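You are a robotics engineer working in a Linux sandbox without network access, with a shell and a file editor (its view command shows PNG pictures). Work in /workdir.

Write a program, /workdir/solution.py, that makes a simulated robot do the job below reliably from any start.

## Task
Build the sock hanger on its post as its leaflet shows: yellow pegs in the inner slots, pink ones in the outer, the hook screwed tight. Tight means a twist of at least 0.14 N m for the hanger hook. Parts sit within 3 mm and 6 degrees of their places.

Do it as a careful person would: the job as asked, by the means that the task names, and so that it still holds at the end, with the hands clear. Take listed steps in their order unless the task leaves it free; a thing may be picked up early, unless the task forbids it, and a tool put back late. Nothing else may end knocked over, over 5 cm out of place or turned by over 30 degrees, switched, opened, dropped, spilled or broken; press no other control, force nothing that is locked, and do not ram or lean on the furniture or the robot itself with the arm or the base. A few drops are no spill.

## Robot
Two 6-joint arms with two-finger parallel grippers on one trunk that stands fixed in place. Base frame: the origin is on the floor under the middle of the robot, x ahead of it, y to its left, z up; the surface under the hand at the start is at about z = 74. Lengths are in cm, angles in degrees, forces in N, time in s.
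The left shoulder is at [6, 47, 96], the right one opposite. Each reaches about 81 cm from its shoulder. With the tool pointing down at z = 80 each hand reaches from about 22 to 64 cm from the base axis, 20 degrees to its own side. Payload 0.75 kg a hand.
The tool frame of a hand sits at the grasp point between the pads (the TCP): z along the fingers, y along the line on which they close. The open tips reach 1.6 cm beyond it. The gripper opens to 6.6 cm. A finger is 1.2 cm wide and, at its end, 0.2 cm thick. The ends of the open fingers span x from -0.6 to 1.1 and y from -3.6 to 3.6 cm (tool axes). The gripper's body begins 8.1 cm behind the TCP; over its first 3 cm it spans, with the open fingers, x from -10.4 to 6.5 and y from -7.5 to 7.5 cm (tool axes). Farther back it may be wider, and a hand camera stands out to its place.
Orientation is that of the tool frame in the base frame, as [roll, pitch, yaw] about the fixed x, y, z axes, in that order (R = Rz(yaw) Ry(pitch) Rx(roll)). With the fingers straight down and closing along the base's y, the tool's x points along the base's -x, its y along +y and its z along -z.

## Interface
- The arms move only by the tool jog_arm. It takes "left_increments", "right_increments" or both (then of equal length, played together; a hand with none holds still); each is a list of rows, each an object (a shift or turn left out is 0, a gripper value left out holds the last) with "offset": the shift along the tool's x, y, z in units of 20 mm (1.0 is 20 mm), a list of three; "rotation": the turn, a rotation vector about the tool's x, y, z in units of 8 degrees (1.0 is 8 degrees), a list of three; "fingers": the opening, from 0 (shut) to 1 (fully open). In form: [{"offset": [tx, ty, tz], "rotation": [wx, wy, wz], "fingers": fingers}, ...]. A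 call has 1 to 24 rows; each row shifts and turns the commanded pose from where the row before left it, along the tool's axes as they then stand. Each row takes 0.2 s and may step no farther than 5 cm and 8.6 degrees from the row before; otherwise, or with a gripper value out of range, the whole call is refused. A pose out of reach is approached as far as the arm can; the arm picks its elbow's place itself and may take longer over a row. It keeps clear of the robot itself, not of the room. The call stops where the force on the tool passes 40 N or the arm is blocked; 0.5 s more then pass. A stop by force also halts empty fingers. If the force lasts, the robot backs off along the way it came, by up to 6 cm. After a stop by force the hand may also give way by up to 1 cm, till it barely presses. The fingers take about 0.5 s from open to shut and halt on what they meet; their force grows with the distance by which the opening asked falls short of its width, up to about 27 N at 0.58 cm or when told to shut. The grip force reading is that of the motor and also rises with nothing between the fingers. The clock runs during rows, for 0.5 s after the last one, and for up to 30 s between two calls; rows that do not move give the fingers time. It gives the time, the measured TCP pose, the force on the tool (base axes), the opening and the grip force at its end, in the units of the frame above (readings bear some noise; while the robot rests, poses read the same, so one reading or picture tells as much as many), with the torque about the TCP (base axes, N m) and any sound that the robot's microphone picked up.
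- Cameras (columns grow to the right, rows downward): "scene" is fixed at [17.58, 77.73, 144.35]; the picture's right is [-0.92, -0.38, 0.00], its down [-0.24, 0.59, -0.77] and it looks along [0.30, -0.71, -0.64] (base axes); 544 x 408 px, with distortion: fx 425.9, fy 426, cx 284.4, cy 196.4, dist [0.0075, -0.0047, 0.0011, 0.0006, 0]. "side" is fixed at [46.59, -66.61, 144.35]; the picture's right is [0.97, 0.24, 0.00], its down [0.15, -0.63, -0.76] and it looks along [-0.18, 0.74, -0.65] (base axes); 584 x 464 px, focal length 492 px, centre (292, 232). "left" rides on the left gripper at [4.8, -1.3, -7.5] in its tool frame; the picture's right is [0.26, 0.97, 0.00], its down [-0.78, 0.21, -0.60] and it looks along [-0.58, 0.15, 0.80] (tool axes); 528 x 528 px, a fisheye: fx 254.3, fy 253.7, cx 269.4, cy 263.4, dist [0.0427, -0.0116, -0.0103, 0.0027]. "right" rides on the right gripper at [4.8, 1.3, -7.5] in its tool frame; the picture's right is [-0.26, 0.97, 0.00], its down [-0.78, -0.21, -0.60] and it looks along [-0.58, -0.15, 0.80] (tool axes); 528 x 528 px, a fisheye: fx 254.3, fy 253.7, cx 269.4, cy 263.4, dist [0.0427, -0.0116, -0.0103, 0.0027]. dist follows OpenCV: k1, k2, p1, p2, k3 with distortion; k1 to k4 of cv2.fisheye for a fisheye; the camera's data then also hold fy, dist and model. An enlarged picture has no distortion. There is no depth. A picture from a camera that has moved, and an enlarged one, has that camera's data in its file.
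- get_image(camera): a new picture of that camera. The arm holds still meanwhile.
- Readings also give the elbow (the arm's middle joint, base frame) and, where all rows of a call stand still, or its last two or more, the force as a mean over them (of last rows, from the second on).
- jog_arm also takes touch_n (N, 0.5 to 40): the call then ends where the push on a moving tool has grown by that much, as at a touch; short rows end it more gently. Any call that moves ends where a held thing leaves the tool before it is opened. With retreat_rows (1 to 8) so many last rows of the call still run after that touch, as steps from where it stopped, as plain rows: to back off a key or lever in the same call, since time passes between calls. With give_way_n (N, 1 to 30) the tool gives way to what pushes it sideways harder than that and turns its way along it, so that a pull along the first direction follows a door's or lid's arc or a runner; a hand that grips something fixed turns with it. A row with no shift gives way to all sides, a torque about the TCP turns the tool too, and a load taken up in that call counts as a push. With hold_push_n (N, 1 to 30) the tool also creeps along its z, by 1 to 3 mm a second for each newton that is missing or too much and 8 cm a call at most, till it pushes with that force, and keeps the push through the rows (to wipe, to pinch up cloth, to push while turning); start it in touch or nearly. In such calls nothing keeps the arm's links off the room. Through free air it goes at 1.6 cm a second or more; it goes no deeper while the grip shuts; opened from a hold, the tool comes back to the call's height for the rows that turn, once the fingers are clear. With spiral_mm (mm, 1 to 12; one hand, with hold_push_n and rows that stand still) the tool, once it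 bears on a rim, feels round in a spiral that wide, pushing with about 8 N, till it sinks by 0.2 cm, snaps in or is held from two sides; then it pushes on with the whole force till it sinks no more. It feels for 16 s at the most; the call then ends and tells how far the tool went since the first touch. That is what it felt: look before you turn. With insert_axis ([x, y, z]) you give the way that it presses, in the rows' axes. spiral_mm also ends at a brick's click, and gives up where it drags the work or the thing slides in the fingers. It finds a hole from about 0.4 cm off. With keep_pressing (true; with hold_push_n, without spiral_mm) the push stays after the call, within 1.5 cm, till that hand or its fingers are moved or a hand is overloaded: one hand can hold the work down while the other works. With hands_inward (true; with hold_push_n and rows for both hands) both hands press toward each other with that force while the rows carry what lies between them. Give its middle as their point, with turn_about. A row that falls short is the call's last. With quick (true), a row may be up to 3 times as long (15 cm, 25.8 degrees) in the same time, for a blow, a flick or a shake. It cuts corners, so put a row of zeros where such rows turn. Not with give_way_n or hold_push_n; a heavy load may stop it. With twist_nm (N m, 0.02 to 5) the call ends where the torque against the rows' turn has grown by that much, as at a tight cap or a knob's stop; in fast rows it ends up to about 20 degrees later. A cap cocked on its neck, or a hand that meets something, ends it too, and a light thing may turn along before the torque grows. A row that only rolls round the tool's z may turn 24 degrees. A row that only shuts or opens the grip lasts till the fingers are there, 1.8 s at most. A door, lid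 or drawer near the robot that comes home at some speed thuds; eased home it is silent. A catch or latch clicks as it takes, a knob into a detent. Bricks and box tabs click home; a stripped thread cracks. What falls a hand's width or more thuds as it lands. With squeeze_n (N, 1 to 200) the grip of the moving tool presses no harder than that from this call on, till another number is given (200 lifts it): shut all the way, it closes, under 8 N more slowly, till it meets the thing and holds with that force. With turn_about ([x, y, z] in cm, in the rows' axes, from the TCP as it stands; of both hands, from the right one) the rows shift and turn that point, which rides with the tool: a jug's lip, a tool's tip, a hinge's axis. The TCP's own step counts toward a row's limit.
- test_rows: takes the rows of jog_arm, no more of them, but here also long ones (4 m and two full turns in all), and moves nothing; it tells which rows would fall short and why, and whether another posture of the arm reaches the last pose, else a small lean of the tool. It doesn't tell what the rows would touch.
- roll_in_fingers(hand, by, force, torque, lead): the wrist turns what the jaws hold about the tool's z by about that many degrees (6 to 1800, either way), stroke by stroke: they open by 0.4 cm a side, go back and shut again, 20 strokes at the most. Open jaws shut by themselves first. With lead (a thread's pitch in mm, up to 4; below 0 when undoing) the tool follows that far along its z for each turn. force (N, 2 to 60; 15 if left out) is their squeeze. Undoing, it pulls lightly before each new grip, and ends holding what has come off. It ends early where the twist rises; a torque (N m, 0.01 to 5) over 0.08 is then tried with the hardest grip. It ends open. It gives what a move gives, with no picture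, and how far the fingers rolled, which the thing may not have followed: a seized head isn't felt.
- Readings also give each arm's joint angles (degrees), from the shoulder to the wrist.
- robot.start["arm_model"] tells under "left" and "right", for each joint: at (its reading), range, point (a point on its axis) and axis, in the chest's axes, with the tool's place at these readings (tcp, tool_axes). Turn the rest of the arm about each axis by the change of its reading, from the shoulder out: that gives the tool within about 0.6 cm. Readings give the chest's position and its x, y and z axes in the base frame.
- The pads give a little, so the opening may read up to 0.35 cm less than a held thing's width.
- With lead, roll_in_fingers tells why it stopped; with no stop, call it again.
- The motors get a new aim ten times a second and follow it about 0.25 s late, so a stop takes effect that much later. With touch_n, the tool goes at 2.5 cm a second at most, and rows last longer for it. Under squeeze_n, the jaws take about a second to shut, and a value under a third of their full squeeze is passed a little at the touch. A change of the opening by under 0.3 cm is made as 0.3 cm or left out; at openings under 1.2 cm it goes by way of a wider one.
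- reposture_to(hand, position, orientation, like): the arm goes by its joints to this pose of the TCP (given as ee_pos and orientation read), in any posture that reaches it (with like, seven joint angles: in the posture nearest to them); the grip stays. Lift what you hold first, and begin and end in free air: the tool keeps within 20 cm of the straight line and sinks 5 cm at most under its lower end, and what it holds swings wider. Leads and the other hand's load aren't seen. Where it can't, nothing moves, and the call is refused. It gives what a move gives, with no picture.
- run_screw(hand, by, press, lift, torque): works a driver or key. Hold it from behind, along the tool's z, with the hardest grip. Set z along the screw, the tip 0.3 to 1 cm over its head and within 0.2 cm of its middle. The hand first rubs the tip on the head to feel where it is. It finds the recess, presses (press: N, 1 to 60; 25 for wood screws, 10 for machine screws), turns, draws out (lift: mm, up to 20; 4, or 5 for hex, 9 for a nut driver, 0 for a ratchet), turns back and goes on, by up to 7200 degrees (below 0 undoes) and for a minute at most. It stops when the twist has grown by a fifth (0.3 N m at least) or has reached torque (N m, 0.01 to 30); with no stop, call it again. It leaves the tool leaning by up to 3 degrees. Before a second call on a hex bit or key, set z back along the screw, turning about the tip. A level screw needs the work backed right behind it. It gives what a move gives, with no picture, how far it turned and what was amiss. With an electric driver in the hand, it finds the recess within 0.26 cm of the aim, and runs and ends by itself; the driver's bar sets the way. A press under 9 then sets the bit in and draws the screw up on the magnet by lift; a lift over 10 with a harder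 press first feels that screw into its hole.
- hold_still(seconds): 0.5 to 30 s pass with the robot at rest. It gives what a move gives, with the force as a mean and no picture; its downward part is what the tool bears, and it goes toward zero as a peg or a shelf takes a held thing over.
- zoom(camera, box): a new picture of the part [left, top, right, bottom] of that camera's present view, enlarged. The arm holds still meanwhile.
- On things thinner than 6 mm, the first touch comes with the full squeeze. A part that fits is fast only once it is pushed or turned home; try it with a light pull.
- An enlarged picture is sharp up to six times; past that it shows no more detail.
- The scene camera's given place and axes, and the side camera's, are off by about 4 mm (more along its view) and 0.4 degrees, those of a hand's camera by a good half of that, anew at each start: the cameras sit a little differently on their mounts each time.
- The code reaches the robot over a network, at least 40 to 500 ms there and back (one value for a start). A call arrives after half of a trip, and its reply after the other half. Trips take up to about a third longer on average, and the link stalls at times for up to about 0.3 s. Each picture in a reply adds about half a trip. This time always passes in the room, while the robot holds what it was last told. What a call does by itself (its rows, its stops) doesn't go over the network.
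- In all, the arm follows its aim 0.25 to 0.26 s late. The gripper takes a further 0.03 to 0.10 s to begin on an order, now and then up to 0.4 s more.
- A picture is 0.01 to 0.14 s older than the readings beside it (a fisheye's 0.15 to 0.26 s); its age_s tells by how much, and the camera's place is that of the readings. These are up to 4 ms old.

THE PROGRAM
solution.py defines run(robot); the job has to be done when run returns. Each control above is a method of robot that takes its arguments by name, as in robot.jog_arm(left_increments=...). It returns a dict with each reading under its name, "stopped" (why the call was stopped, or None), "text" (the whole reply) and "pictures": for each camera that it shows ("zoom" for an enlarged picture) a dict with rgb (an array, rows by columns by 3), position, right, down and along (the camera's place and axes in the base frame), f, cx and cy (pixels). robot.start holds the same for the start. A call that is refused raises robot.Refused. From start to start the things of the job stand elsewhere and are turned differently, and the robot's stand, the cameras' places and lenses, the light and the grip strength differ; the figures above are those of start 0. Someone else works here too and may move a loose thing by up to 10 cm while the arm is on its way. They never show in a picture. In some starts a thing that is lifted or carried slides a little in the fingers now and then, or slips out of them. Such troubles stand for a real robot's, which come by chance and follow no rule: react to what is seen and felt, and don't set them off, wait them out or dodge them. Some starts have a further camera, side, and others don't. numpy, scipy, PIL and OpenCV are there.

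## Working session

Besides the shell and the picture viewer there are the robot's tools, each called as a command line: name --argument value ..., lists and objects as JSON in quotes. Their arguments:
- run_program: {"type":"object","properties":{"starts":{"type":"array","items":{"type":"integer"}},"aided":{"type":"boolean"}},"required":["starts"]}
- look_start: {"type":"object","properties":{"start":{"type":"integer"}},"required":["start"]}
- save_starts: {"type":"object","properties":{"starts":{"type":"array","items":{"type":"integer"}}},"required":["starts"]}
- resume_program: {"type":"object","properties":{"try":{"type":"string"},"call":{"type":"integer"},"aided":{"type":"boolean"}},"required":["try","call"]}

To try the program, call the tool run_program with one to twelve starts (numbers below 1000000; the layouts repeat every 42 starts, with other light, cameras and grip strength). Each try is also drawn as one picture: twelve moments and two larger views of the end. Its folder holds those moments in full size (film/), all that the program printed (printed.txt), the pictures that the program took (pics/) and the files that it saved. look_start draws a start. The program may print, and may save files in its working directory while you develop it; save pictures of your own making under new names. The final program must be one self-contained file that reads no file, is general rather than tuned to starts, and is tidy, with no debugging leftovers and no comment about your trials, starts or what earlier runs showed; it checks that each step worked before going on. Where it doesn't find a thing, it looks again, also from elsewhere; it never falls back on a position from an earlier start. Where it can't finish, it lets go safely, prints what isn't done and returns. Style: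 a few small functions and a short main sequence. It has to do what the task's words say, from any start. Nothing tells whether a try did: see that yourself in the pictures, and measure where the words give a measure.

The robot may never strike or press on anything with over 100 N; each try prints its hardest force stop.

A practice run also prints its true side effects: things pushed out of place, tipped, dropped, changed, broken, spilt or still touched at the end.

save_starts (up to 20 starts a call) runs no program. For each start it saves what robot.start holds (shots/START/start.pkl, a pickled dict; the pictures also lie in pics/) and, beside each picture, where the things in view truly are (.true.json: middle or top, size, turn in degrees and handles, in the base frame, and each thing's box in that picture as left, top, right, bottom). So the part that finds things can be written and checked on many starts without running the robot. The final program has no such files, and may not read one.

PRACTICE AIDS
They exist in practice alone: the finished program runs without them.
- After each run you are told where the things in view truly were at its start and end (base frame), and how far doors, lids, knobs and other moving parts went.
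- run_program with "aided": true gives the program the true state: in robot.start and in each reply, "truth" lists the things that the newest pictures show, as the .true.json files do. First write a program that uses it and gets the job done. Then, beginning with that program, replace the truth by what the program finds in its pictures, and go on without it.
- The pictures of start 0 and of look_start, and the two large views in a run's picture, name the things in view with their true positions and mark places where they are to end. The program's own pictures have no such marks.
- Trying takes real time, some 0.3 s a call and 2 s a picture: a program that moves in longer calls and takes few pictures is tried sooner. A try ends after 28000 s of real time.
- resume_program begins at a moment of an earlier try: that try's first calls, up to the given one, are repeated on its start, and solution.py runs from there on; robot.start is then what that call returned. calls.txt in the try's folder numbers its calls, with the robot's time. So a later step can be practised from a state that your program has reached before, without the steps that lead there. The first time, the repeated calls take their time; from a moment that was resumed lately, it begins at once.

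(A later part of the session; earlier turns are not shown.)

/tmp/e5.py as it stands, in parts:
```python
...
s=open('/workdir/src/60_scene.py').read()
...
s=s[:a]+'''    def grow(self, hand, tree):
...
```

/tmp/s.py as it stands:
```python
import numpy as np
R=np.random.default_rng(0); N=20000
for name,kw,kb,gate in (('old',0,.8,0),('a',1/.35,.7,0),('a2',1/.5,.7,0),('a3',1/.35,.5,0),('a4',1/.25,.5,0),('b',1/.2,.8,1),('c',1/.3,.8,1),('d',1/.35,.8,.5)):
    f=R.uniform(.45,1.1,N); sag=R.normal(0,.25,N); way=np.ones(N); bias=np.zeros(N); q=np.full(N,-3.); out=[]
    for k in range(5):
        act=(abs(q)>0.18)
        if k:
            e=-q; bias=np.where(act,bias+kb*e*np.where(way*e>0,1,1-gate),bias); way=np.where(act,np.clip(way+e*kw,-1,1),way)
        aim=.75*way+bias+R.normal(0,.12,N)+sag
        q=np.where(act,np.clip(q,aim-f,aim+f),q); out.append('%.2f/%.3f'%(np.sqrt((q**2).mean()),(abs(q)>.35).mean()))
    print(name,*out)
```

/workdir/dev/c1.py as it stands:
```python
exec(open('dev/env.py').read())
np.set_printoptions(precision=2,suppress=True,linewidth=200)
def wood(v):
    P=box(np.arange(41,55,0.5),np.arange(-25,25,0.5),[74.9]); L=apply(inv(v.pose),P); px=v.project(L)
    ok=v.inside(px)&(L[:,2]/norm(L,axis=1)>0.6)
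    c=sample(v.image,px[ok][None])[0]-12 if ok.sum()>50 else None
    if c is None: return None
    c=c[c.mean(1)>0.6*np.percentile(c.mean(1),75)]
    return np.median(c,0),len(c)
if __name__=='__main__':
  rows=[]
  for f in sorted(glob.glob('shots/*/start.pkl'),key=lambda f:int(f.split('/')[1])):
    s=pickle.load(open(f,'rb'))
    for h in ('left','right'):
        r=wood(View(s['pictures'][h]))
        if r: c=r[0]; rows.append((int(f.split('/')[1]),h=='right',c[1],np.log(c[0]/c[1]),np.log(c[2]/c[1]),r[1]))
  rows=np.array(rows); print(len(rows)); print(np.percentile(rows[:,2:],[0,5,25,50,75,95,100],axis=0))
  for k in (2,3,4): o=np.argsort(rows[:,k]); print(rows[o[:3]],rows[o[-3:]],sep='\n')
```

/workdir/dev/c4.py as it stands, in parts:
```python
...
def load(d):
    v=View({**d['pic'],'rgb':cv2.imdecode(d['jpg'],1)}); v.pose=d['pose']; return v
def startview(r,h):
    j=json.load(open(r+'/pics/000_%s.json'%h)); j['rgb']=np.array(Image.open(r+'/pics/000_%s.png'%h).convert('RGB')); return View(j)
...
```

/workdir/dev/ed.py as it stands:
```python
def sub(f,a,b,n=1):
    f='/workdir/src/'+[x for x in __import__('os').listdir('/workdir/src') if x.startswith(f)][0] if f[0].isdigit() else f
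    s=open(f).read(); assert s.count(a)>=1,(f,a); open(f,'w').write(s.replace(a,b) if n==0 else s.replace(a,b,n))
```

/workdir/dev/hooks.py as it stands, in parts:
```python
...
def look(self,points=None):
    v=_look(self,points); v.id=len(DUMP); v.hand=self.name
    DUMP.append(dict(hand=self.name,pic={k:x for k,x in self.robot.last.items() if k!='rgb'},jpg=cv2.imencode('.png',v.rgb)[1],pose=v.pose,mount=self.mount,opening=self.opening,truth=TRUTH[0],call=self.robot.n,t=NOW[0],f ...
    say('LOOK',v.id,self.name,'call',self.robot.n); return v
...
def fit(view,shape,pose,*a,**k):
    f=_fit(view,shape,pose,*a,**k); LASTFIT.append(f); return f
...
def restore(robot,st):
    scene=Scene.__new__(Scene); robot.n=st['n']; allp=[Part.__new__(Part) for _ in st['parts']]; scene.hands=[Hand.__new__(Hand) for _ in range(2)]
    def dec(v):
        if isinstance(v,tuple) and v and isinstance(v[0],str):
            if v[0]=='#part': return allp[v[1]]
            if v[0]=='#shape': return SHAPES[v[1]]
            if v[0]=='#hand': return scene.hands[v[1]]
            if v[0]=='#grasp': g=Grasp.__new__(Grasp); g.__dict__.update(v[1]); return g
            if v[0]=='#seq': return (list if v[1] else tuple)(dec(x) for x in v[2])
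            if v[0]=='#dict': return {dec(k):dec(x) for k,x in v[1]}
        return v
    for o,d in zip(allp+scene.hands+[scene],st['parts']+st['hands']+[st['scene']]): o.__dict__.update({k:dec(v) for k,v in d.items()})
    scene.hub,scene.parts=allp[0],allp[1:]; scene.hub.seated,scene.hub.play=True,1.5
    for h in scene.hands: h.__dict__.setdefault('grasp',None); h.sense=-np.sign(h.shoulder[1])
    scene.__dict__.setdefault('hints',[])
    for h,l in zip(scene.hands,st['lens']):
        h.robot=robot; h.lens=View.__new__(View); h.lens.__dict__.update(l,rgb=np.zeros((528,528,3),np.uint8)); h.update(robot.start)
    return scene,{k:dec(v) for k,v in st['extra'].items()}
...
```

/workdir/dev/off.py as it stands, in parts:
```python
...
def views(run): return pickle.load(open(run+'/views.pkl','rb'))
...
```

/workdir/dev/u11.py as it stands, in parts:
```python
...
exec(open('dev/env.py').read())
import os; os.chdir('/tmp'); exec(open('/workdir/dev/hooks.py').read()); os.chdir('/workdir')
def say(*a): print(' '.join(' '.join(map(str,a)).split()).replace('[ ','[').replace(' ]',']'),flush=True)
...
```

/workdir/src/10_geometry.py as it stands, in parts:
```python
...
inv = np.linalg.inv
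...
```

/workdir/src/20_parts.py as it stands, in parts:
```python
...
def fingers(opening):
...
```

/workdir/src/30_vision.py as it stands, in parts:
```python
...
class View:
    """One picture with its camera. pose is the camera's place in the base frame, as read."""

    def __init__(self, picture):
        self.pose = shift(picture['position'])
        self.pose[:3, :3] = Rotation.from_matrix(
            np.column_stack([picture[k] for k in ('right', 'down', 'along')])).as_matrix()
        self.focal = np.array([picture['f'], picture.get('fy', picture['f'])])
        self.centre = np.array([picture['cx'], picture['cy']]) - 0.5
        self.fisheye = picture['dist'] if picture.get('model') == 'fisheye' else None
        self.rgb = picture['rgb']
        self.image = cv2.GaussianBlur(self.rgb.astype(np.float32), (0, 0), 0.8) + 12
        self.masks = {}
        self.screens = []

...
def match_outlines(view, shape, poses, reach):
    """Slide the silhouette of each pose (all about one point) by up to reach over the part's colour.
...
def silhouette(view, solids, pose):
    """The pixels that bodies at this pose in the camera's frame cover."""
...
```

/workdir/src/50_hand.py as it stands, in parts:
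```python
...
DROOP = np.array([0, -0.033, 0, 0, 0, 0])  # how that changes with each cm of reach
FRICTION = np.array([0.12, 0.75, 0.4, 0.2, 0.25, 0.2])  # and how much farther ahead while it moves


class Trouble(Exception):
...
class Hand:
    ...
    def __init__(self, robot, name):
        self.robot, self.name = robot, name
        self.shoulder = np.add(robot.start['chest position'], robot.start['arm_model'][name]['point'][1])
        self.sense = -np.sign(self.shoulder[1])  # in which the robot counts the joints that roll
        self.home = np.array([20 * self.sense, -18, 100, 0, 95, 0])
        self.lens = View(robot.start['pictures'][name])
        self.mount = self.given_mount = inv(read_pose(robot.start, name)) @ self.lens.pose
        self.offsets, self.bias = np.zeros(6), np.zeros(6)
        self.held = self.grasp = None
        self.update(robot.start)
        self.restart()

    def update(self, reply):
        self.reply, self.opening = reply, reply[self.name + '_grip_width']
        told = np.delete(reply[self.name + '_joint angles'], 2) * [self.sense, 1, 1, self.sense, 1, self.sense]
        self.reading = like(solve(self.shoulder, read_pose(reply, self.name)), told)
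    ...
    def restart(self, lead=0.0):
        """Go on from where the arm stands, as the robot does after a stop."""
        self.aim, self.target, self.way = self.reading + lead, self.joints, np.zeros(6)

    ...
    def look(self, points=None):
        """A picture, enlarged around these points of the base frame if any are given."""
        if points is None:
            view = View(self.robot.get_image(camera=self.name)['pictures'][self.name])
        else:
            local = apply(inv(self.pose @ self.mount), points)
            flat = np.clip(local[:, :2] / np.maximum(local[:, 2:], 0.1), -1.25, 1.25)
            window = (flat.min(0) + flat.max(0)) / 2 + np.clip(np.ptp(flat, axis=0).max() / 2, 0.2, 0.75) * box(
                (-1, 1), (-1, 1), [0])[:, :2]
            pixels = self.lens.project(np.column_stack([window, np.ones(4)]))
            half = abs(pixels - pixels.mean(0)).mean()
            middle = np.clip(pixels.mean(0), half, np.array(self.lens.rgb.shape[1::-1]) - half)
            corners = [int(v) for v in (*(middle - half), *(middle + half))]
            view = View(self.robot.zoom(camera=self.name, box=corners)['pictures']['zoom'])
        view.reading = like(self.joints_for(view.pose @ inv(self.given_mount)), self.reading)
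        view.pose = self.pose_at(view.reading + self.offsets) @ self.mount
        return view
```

View /workdir/a.png

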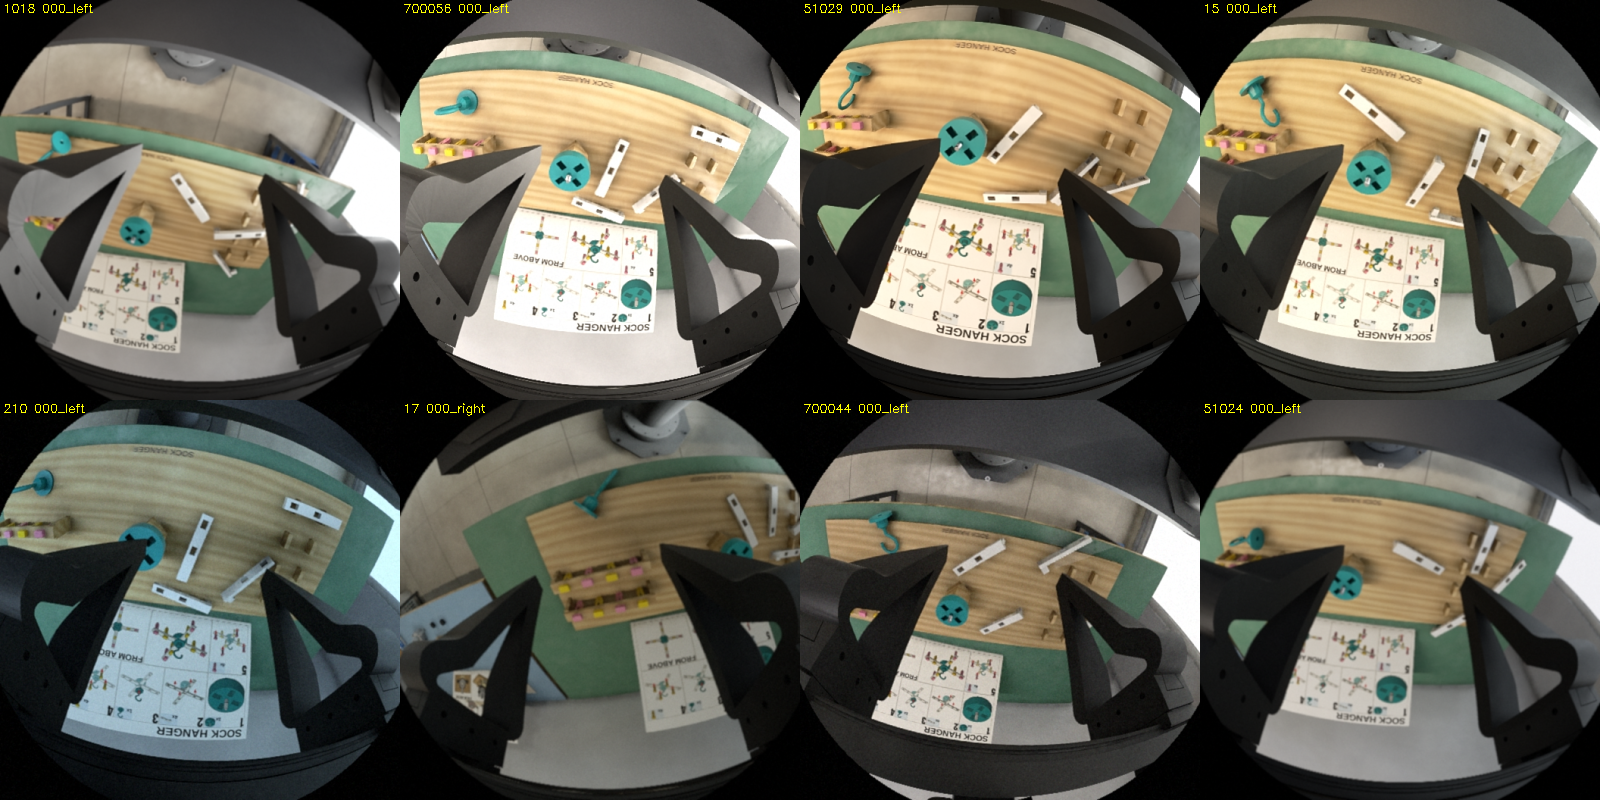

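```bash
cd /workdir; cat > /tmp/e4.py <<'E'
exec(open('/workdir/dev/ed.py').read())
sub('30', '''    """One picture with its camera. pose is the camera's place in the base frame, as read."""

    def __init__(self, picture):''', '''    """One picture with its camera. pose is the camera's place in the base frame; gains undo its colour cast."""

    def __init__(self, picture, gains=1.0):''')
sub('30', "cv2.GaussianBlur(self.rgb.astype(np.float32), (0, 0), 0.8) + 12", "cv2.GaussianBlur((self.rgb * gains).astype(np.float32), (0, 0), 0.8) + 12")
sub('50', '''        self.update(robot.start)
        self.restart()

''', '''        self.update(robot.start)
        self.restart()
        tone = np.median(self.lens.image[silhouette(self.lens, fingers(self.opening), inv(self.mount)) > 0], axis=0)
        self.gains = FINGER_TONE * tone[1] / tone

''')
sub('50', "# and how much farther ahead while it moves\n", "# and how much farther ahead while it moves\nFINGER_TONE = np.array([1.02, 1, 0.95])  # the fingers' grey in a camera without a colour cast\n")
sub('50', "['pictures'][self.name])\n        else", "['pictures'][self.name], self.gains)\n        else")
sub('50', "['pictures']['zoom'])", "['pictures']['zoom'], self.gains)")
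sub('dev/hooks.py', "pose=v.pose,mount=self.mount,", "pose=v.pose,gains=self.gains,mount=self.mount,")
sub('dev/hooks.py', "h.__dict__.setdefault('grasp',None);", "h.__dict__.setdefault('grasp',None); h.__dict__.setdefault('gains',1.0);")
for f in ('show','off','z8'): sub('dev/%s.py'%f, "cv2.imdecode(d['jpg'],1)})", "cv2.imdecode(d['jpg'],1)},d.get('gains',1.0))")
E
python /tmp/e4.py; cat > dev/c8.py <<'E'
exec(open('dev/c4.py').read().split("\nif __name__")[0])
def gains(r,h,d0):
    v=startview(r,h); tone=np.median(v.image[silhouette(v,fingers(6.6),inv(d0['mount']))>0],axis=0); return FINGER_TONE*tone[1]/tone
def load(d,g):
    v=View({**d['pic'],'rgb':cv2.imdecode(d['jpg'],1)},g); v.pose=d['pose']; v.screens=[(fingers(round(d['opening'],1)),inv(d['mount']),0.06)]; return v
if __name__=='__main__':
  R=[]
  for r in sorted(glob.glob('runs/04[123]*')):
    D=pickle.load(open(r+'/views.pkl','rb'))
    for h in ('left','right'):
        g=gains(r,h,next(d for d in D if d['hand']==h)); row=[]
        for name in ('ARM','HUB',"PEGS['yellow']","PEGS['pink']"):
            ds=[(d,f) for d in D if d['hand']==h for f in d['fits'] if f[0]==name and f[2]>0.6 and f[3]>0.3]
            ms=[[(fit(v,eval(name),f[1],span=6).match,match_outlines(v,eval(name),[f[1]],0)[0]) for v in (load(d,1.0),load(d,g))] for d,f in ds[::max(1,len(ds)//5)]]
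            row.append(np.mean(ms,0) if ms else np.full((2,2),np.nan))
        R.append(row); row=np.array(row); dm=row[:,1,0]-row[:,0,0]
        if np.nanmax(abs(np.r_[dm,0]))>0.02 or abs(np.log(g)).max()>0.08: print(r[5:],h,np.log(g),dm,row[:,1,1]/row[:,0,1])
  print(np.nanmean(R,0).round(3).tolist())
E
python dev/c8.py 2>&1 | tail -30
```

```text
041_start29 right [-0.05  0.    0.01] [ 0.01  0.    0.   -0.03] [1.5  0.96 0.99 0.96]
041_start34 right [ 0.08  0.   -0.  ] [ 0.05 -0.01 -0.    0.  ] [-1.24  0.22  1.    1.07]
041_start36 left [-0.09  0.    0.03] [ 0.01  0.01 -0.   -0.02] [1.12 1.09 1.93 0.95]
042_start41 right [-0.05  0.    0.11] [-0.01  0.01 -0.   -0.  ] [0.98 1.69 0.91 1.01]
042_start72 right [-0.01  0.    0.02] [ 0.    0.   -0.02 -0.  ] [1.03 1.16 0.99 1.  ]
043_start210 left [ 0.18  0.   -0.1 ] [0.06  nan  nan  nan] [1.42  nan  nan  nan]
043_start215 left [-0.07  0.    0.05] [ 0.    0.01 -0.01 -0.02] [1.1  1.2  0.82 0.96]
043_start215 right [-0.06  0.    0.07] [ 0.01  0.01 -0.02 -0.  ] [1.29 1.26 0.94 0.99]
[[[0.681, 11.033], [0.683, 11.581]], [[0.56, 5.377], [0.561, 5.618]], [[0.682, 3.894], [0.681, 3.832]], [[0.687, 6.253], [0.686, 6.282]]]
```

```bash
cd /workdir; cat dev/seg.sh; dev/seg.sh runs/043_start218 325 500 "LOOK|YAW" 200 2>&1 | head -90
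```

```text
#!/bin/bash
# usage: seg.sh RUN t0 t1 [exclude] [width]
awk -v a=$2 -v b=$3 '$1+0>=a && $1+0<=b' $1/log.txt | grep -vE "${4:-XXXX}" | sed -e 's/ \+/ /g' -e 's/\[ /[/g' -e 's/ \]/]/g' -e 's/ lag \[[^]]*\]//' | cut -c1-${5:-170}
 326.0 l 8 q [-47. 48. 58. 3. 27. -4.] p [54.17 -3.41 89.62] err [0.14 0.05 -0.53] F [5.5, -6.4, -1.3] [0.06, 0.07, 0.02] w 3.8 
 326.0 locate HUB n 15 m 0.82 s 0.92 mid [54.92 -4.44 84.71] moved [0.17 -0.16 0.03] [2.5 2.3 0.1] 
 326.0 STEP inspect 0.07913736108811209 cpu 0.7
 326.0 STEP insert None cpu 5.1
 326.0 STEP truth [('hanger arm', [61.1, -9.8, 83.4], 6)]
 326.0 CHECKPOINT 166 arm
 326.0 STEP choose ARM [64.6 9.1 75.7] | l tip[2.4 -0.3 0.2] z[0.5 -0.6 -0.6] x[0.9 0.4 0.4] w2.3 > r tip[10.1 0. 0.5] z[-1. 0. 0.] x[-0. 0. -1.] w2.2 > l tip[2.6 0. 0.4] z[-0.5 0. -0.9] x[0.9 0. -0.5
 330.8 l 1 q [-47. 48. 58. 3. 27. -4.] p [54.14 -3.42 89.75] err [0.11 0.04 -0.4] F [4.9, -5.9, -0.9] [0.03, 0.05, 0.01] w 3.8 
 331.9 l 2 q [-43. 44. 55. -1. 34. 1.] p [56.3 -0.93 95.3] err [0.22 0.28 -0.02] F [0.9, -1.5, -2.0] [-0.02, -0.09, 0.01] w 3.8 
 335.5 l 14 q [-46. 47. 76. 60. 25. 29.] p [55.69 5.99 82.08] err [-0.07 -0.25 0.41] F [0.7, -0.4, 1.0] [0.05, 0.06, 0.09] w 3.8 
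 335.5 locate ARM n 15 m 0.78 s 0.91 mid [64.35 9.26 75.42] moved [-0.29 0.21 -0.29] [-0.7 -0.1 -0.1] 
 338.6 l 6 q [-45. 53. 69. 58. 23. 32.] p [57.91 5.34 79.58] err [-0.02 -0.44 0.55] F [-0.8, 1.2, 3.6] [0.04, 0.0, 0.12] w 3.8 
 339.9 l 3 q [-44. 54. 69. 59. 23. 30.] p [58.01 5.59 79.29] err [0.08 -0.19 0.26] F [-0.6, 0.1, 0.9] [-0.05, -0.06, -0.11] w 3.8 
 341.4 l 3 q [-44. 54. 69. 57. 24. 32.] p [57.93 6. 78.83] err [-0. 0.22 -0.2] F [-0.3, -0.6, 1.3] [0.04, 0.03, 0.11] w 3.8 
 342.7 l 3 q [-44. 54. 69. 59. 24. 31.] p [57.96 5.97 78.86] err [0.03 0.19 -0.17] F [-0.9, 0.4, 0.4] [0.02, 0.0, 0.06] w 3.8 
 342.7 locate ARM n 15 m 0.80 s 0.88 mid [64.25 9.24 75.48] moved [-0.11 -0.02 0.06] [0.4 0.2 0.3] 
 345.8 l 4 q [-44. 57. 65. 55. 24. 35.] p [58.99 5.5 78.09] err [0.08 0.11 0.03] F [-3.3, 3.1, 2.1] [-0.06, -0.03, -0.05] w 3.8 
 346.9 l 1 q [-44. 57. 64. 55. 25. 35.] p [59.13 5.5 78.26] err [0.22 0.11 0.2] F [-3.0, 3.4, 3.0] [-0.03, -0.04, -0.07] w 2.19 
 349.1 l 7 q [-44. 53. 66. 49. 27. 42.] p [58.84 5.71 81.44] err [-0.07 0.32 -0.62] F [4.4, -3.8, -4.8] [-0.07, -0.04, -0.08] w 2.19 
 349.1 locate ARM n 15 m 0.78 s 0.62 mid [63.92 9.69 78.96] moved [-0.22 0.09 0.13] [-2.4 -5.7 4.9] 
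 349.1 STEP pick_up None cpu 2.1
 349.1 STEP choose ARM [64. 9.7 79.] | l tip[2.4 -0.2 0.3] z[0.4 -0.6 -0.7] x[0.9 0.3 0.3] w2.3 > r tip[10.9 0. 0.9] z[0.7 0. 0.7] x[0.7 0. -0.7] w2.2 > l tip[2.6 0. 0.4] z[-0.5 0. -0.9] x[0.9 0. -0.5
 352.8 l 3 q [-39. 45. 73. 44. 24. 49.] p [60.18 10.08 85.58] err [-0.01 0.19 -0.24] F [5.0, -3.9, -3.6] [0.05, 0.03, 0.02] w 2.19 
 354.1 l 3 q [-38. 41. 68. 32. 30. 64.] p [61.35 10.47 91.4] err [-0.09 0.05 -0.26] F [1.2, -0.1, -2.9] [-0.06, -0.07, -0.09] w 2.19 
 357.0 l 17 q [-37. 41. 63. -19. 44. 53.] p [54.25 4.87 91.07] err [0. 0. 0.] F [2.6, -0.9, 0.2] [0.02, 0.15, -0.03] w 0.0 stopped in row 9 (left hand): the held thing left the tool; the commanded pos
 357.0 TEXT ["left joints allow a turn about the tool's z of: [120.0, -220.0]", 'heard: thud', 'stopped in row 9 (left hand): the held thing left the tool; the commanded pose is now the measured one']
 357.0 STEP hand_over TROUBLE the left hand was stopped: stopped in row 9 (left hand): the held thing left the tool; the commanded pose is now the measured one
 359.2 l 1 q [-37. 41. 63. -19. 44. 53.] p [54.22 4.85 91.06] err [-0.03 -0.02 -0.01] F [0.2, -0.5, -0.1] [0.06, -0.05, 0.0] w 1.0 
 361.6 l 8 q [-38. 33. 60. -0. 67. 1.] p [51.58 10.88 97.65] err [0.02 0.11 0.39] F [2.8, -2.3, -1.0] [-0.01, 0.07, -0.03] w 1.0 
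 361.6 IDENT 74 ARM m 0.19 s 0.96 [57.24 31.47 76.15] tilt 10 NONE true (array([2.64, -3.93, 0.85]), 45) cpu 1.0
 361.6 IDENT 75 ARM m 0.78 s 1.00 [55.42 8.41 75.98] tilt 89 OK true (array([-0.28, -0.29, -0.02]), 90) cpu 3.5
 361.6 STEP survey None cpu 5.9
 361.6 STEP recover None cpu 5.9
 361.6 STEP choose ARM [55.4 8.4 76.1] | l tip[2.1 -0.4 -1.1] z[0. -1. 0.3] x[0. -0.3 -1.] w1.6 > r tip[2.6 0. 0.4] z[0.5 0. -0.9] x[-0.9 0. -0.5] w2.2 | cost 0.2 seat [60.7 1.3 84.1] entry [-1. -1. 0
 371.0 l 1 q [-38. 33. 60. -0. 67. 1.] p [51.54 10.87 98.05] err [-0.02 0.1 0.79] F [-0.5, 0.8, -2.9] [-0.09, -0.06, -0.01] w 3.2 
 373.2 l 7 q [-44. 50. 57. 1. 58. -5.] p [50.12 4.9 82.93] err [0.07 -0.14 0.71] F [-4.2, 4.1, 0.6] [0.08, 0.09, -0.01] w 3.2 
 373.2 locate ARM n 15 m 0.79 s 0.97 mid [55.45 8.37 76.] moved [0.03 -0.04 -0.13] [0.7 -0.1 0.5] 
 376.5 l 6 q [-44. 56. 52. 2. 57. -6.] p [50.99 4.23 79.44] err [0.21 -0.11 0.79] F [-4.7, 5.4, 1.1] [0.02, 0.07, 0.06] w 3.2 
 377.9 l 3 q [-44. 57. 51. 2. 57. -6.] p [50.92 4.17 78.93] err [0.14 -0.17 0.28] F [-3.6, 4.2, 1.9] [-0.08, 0.0, 0.02] w 3.2 
 379.2 l 3 q [-44. 57. 52. 2. 57. -6.] p [50.81 4.29 78.62] err [0.02 -0.05 -0.03] F [2.4, -1.7, 0.3] [0.05, 0.08, 0.03] w 3.2 
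 379.2 locate ARM n 15 m 0.74 s 0.55 mid [55.39 8.3 76.06] moved [-0.06 -0.07 0.05] [0.3 -0. 0.] 
 382.1 l 4 q [-44. 59. 49. 3. 57. -6.] p [51.2 4.02 77.38] err [0.17 -0. 0.15] F [-4.2, 3.3, 1.0] [0.08, 0.06, -0.04] w 3.2 
 383.5 l 3 q [-44. 59. 49. 2. 57. -6.] p [51.18 3.93 77.35] err [0.15 -0.09 0.12] F [-3.5, 3.8, 1.0] [-0.04, -0.09, -0.04] w 3.2 
 384.8 l 3 q [-44. 59. 49. 2. 57. -6.] p [51.16 3.93 77.32] err [0.13 -0.09 0.09] F [1.2, -1.1, 1.1] [0.01, 0.01, -0.02] w 3.2 
 386.0 l 1 q [-44. 59. 49. 2. 57. -6.] p [51.1 3.93 77.25] err [0.07 -0.09 0.02] F [3.2, -3.9, 3.3] [0.07, 0.07, 0.02] w 1.48 
 388.1 l 7 q [-44. 57. 47. 2. 63. -6.] p [50.96 3.99 80.81] err [-0.07 -0.04 -0.42] F [1.6, -0.9, -3.0] [-0.03, -0.11, -0.06] w 1.48 
 388.1 locate ARM n 15 m 0.75 s 0.31 mid [55.2 8.35 79.6] moved [-0.1 0.07 -0.03] [0.1 0.2 -0.1] 
 388.1 STEP pick_up None cpu 2.4
 388.1 STEP choose ARM [55.2 8.3 79.6] | l tip[2.1 -0.3 -1.] z[0. -1. 0.3] x[-0. -0.3 -1.] w1.6 > r tip[10.1 0. 0.5] z[-1. 0. -0.] x[0. 0. -1.] w2.2 > l tip[2.6 0. 0.4] z[-0.5 0. -0.9] x[0.9 0. -0.5] 
 394.1 l 18 q [-66. 36. 92. 89. 46. 17.] p [41.86 0.6 89.62] err [-0.11 -0.11 0.05] F [2.5, -4.3, -3.5] [0.04, -0.05, 0.12] w 1.48 
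 394.1 locate ARM n 15 m 0.66 s 0.31 mid [43.66 -4.41 92.6] moved [-0.11 0.08 -0.04] [0.2 -0.6 0.4] 
 396.2 r 1 q [19. -19. 100. 0. 95. -0.] p [31.29 -37.95 110.74] err [-0.26 -0.27 0.15] F [0.3, 1.2, 0.8] [-0.04, 0.08, -0.01] w 3.78 
 400.6 r 18 q [20. 16. 96. 56. 68. 96.] p [42.92 -17.35 99.44] err [0.1 -0.19 0.19] F [-4.2, -1.7, 0.8] [-0.02, 0.06, 0.13] w 3.78 
 402.2 r 4 q [26. 24. 88. 57. 64. 99.] p [44.45 -11.78 97.17] err [-0.1 0.11 0.2] F [-4.3, -2.9, 0.9] [-0.02, 0.02, 0.09] w 3.78 
 402.2 locate ARM n 27 m 0.66 s 0.79 mid [43.81 -4.29 92.74] moved [0.07 0.16 0.11] [0.2 1.3 -0.9] 
 405.6 r 6 q [29. 27. 87. 59. 60. 100.] p [44.2 -8.97 95.26] err [0.06 0.07 0.39] F [-2.5, -1.8, 1.4] [-0.06, 0.04, 0.1] w 3.78 
 407.0 r 3 q [29. 28. 87. 59. 60. 101.] p [44.26 -9. 94.93] err [0.12 0.04 0.06] F [-2.9, -2.3, 0.4] [0.02, 0.02, -0.05] w 3.78 
 407.0 locate ARM n 27 m 0.60 s 0.88 mid [43.77 -4.36 92.9] moved [-0.04 -0.07 0.17] [-0.1 -0.1 0.1] 
 409.8 r 4 q [30. 29. 86. 59. 59. 101.] p [43.91 -7.91 94.24] err [-0.01 0.04 0.13] F [-2.5, -1.9, 0.5] [-0.02, 0.04, 0.13] w 3.78 
 410.9 r 1 q [30. 29. 86. 59. 59. 101.] p [44.03 -7.83 94.22] err [0.11 0.12 0.11] F [-4.6, -3.0, 0.1] [0.04, -0.05, -0.04] w 2.09 
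 411.9 l 1 q [-66. 35. 93. 89. 46. 17.] p [41.94 0.71 89.95] err [0.08 0.11 0.33] F [2.4, -3.2, -2.4] [0.05, 0.17, 0.12] w 1.48 
 413.0 l 1 q [-66. 35. 93. 90. 46. 17.] p [41.89 0.55 90.15] err [0.04 -0.05 0.53] F [0.5, -1.6, -0.6] [-0.04, 0.04, -0.06] w 3.18 
 415.4 l 8 q [-71. 29. 99. 88. 50. 16.] p [37.51 1.71 92.39] err [0. 0.06 0.1] F [2.1, -4.8, -1.7] [-0.01, 0.06, -0.11] w 3.18 
 420.6 l 22 q [-19. -19. 100. -1. 95. 1.] p [31.4 37.81 110.64] err [-0.16 0.09 0.05] F [3.1, -1.1, 1.0] [0.01, -0.12, -0.01] w 3.18 
 420.6 locate ARM n 15 m 0.68 s 0.89 mid [44.01 -4.25 92.86] moved [0.04 -0.06 -0.08] [0.4 0.4 -0.1] 
 420.6 STEP hand_over None cpu 3.3
 420.6 STEP choose ARM [44. -4.1 92.9] | r tip[10.2 -0. 0.5] z[-1. -0. 0.] x[-0. 0. -1.] w2.2 > l tip[2.6 0. 0.4] z[-0.5 0. -0.9] x[0.9 0. -0.5] w2.2 | cost 2.6 seat [49.2 1.4 84.1] entry [1. -1. 0.] 
 428.1 r 25 q [53. 32. 72. 7. 35. -21.] p [43.04 4.6 96.62] err [-0.02 0.04 0.39] F [-3.1, -3.1, 0.3] [-0.04, 0.1, 0.0] w 2.09 
 428.1 locate ARM n 27 m 0.64 s 0.89 mid [43.86 5.7 93.05] moved [-0.15 0.01 0.05] [-0.2 0.2 -0.1] 
 430.3 l 1 q [-19. -19. 101. -1. 95. 1.] p [31.32 37.88 110.59] err [-0.24 0.16 -0.] F [1.4, -0.8, 1.3] [-0.05, 0.04, -0.02] w 3.78 
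 433.9 l 14 q [-35. 29. 69. -18. 72. -95.] p [46.38 11.96 96.13] err [-0.11 -0.1 0.57] F [-4.4, 2.5, 0.3] [0.06, 0.1, -0.05] w 3.78 
 433.9 locate ARM n 15 m 0.72 s 0.82 mid [43.92 5.64 92.94] moved [-0.09 -0.05 -0.07] [1.1 -0.4 -0.3] 
 437.2 l 6 q [-36. 32. 71. -17. 67. -96.] p [46.33 10.81 92.89] err [-0. -0.01 0.57] F [0.4, -0.9, 2.0] [0.02, 0.08, -0.02] w 3.78 
 438.5 l 3 q [-36. 33. 71. -17. 67. -95.] p [46.27 10.8 92.27] err [-0.07 -0.02 -0.05] F [-3.8, 2.6, -0.1] [-0.01, -0.07, 0.03] w 3.78 
 438.5 locate ARM n 15 m 0.76 s 0.63 mid [43.95 5.64 92.9] moved [0.03 -0. -0.03] [0.2 -0. -0.2] 
 441.5 l 4 q [-37. 34. 71. -17. 66. -95.] p [46.27 10.31 90.94] err [-0.08 -0.02 0.05] F [0.2, 0.8, 1.1] [0.02, 0.08, -0.04] w 3.78 
 442.7 l 1 q [-37. 34. 71. -17. 66. -95.] p [46.28 10.32 90.91] err [-0.07 -0.01 0.02] F [-0.3, 0.9, 3.6] [-0.09, 0.12, -0.08] w 2.09 
 443.6 r 1 q [53. 32. 71. 6. 35. -20.] p [43.04 4.69 96.61] err [0. 0.1 -0.01] F [0.7, -0.3, -1.8] [0.32, -0.11, -0.04] w 2.09 
 444.8 r 1 q [53. 32. 71. 6. 35. -20.] p [43.14 4.59 96.62] err [0.1 -0.01 -0.01] F [0.3, -1.0, -2.3] [0.09, -0.04, 0.0] w 3.8 
 446.9 r 7 q [53. 23. 78. 6. 37. -20.] p [41.14 1.79 100.5] err [-0.22 0.05 0.17] F [2.4, 4.7, 0.0] [0.09, -0.07, 0.02] w 3.8 
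 450.5 r 14 q [20. -18. 100. 0. 95. -0.] p [31.47 -37.74 110.77] err [-0.08 -0.06 0.18] F [1.5, 1.6, 0.4] [0.06, -0.09, -0.01] w 3.8 
 450.5 locate ARM n 15 m 0.70 s 0.53 mid [43.81 5.68 92.63] moved [0.08 0.08 -0.04] [0. 0.6 0.1] 
 450.5 STEP hand_over None cpu 3.6
 450.5 STEP choose ARM [43.8 5.6 92.6] | l tip[2.6 0. 0.5] z[-0.5 0. -0.9] x[0.9 -0. -0.5] w2.2 | cost 2.5 seat [49.2 1.4 84.1] entry [1. 1. 0.] cpu 0.2
 455.7 l 18 q [-52. 42. 61. 23. 40. -15.] p [50.62 -2.05 92.43] err [-0.15 -0.13 0.76] F [-3.5, 5.7, 0.4] [0.03, 0.06, 0.06] w 2.09 
 457.1 l 3 q [-52. 43. 61. 23. 40. -15.] p [50.74 -2.04 91.81] err [-0.03 -0.12 0.14] F [-3.5, 5.2, 0.1] [-0.04, -0.04, 0.02] w 2.09 
 457.1 locate ARM n 15 m 0.73 s 0.53 mid [48.15 1.68 88.28] moved [0.09 -0.03 -0.32] [-2.7 -3. -1.3] 
 457.1 locate HUB n 15 m 0.82 s 0.43 mid [54.92 -4.45 84.69] moved [0.01 -0.01 -0.02] [2.4 2.2 0.1] 
 459.9 l 3 q [-52. 43. 61. 23. 39. -15.] p [50.78 -2.08 91.88] err [0.04 -0.04 0.07] F [-2.4, 2.3, 0.2] [0.03, 0.05, 0.05] w 2.09 
 461.4 l 4 q [-52. 50. 44. 17. 56. -9.] p [51.07 -2.57 91.99] err [-0.17 -0.17 -0.] F [-4.8, 7.4, -1.8] [-0.08, -0.11, -0.05] w 2.09 
```

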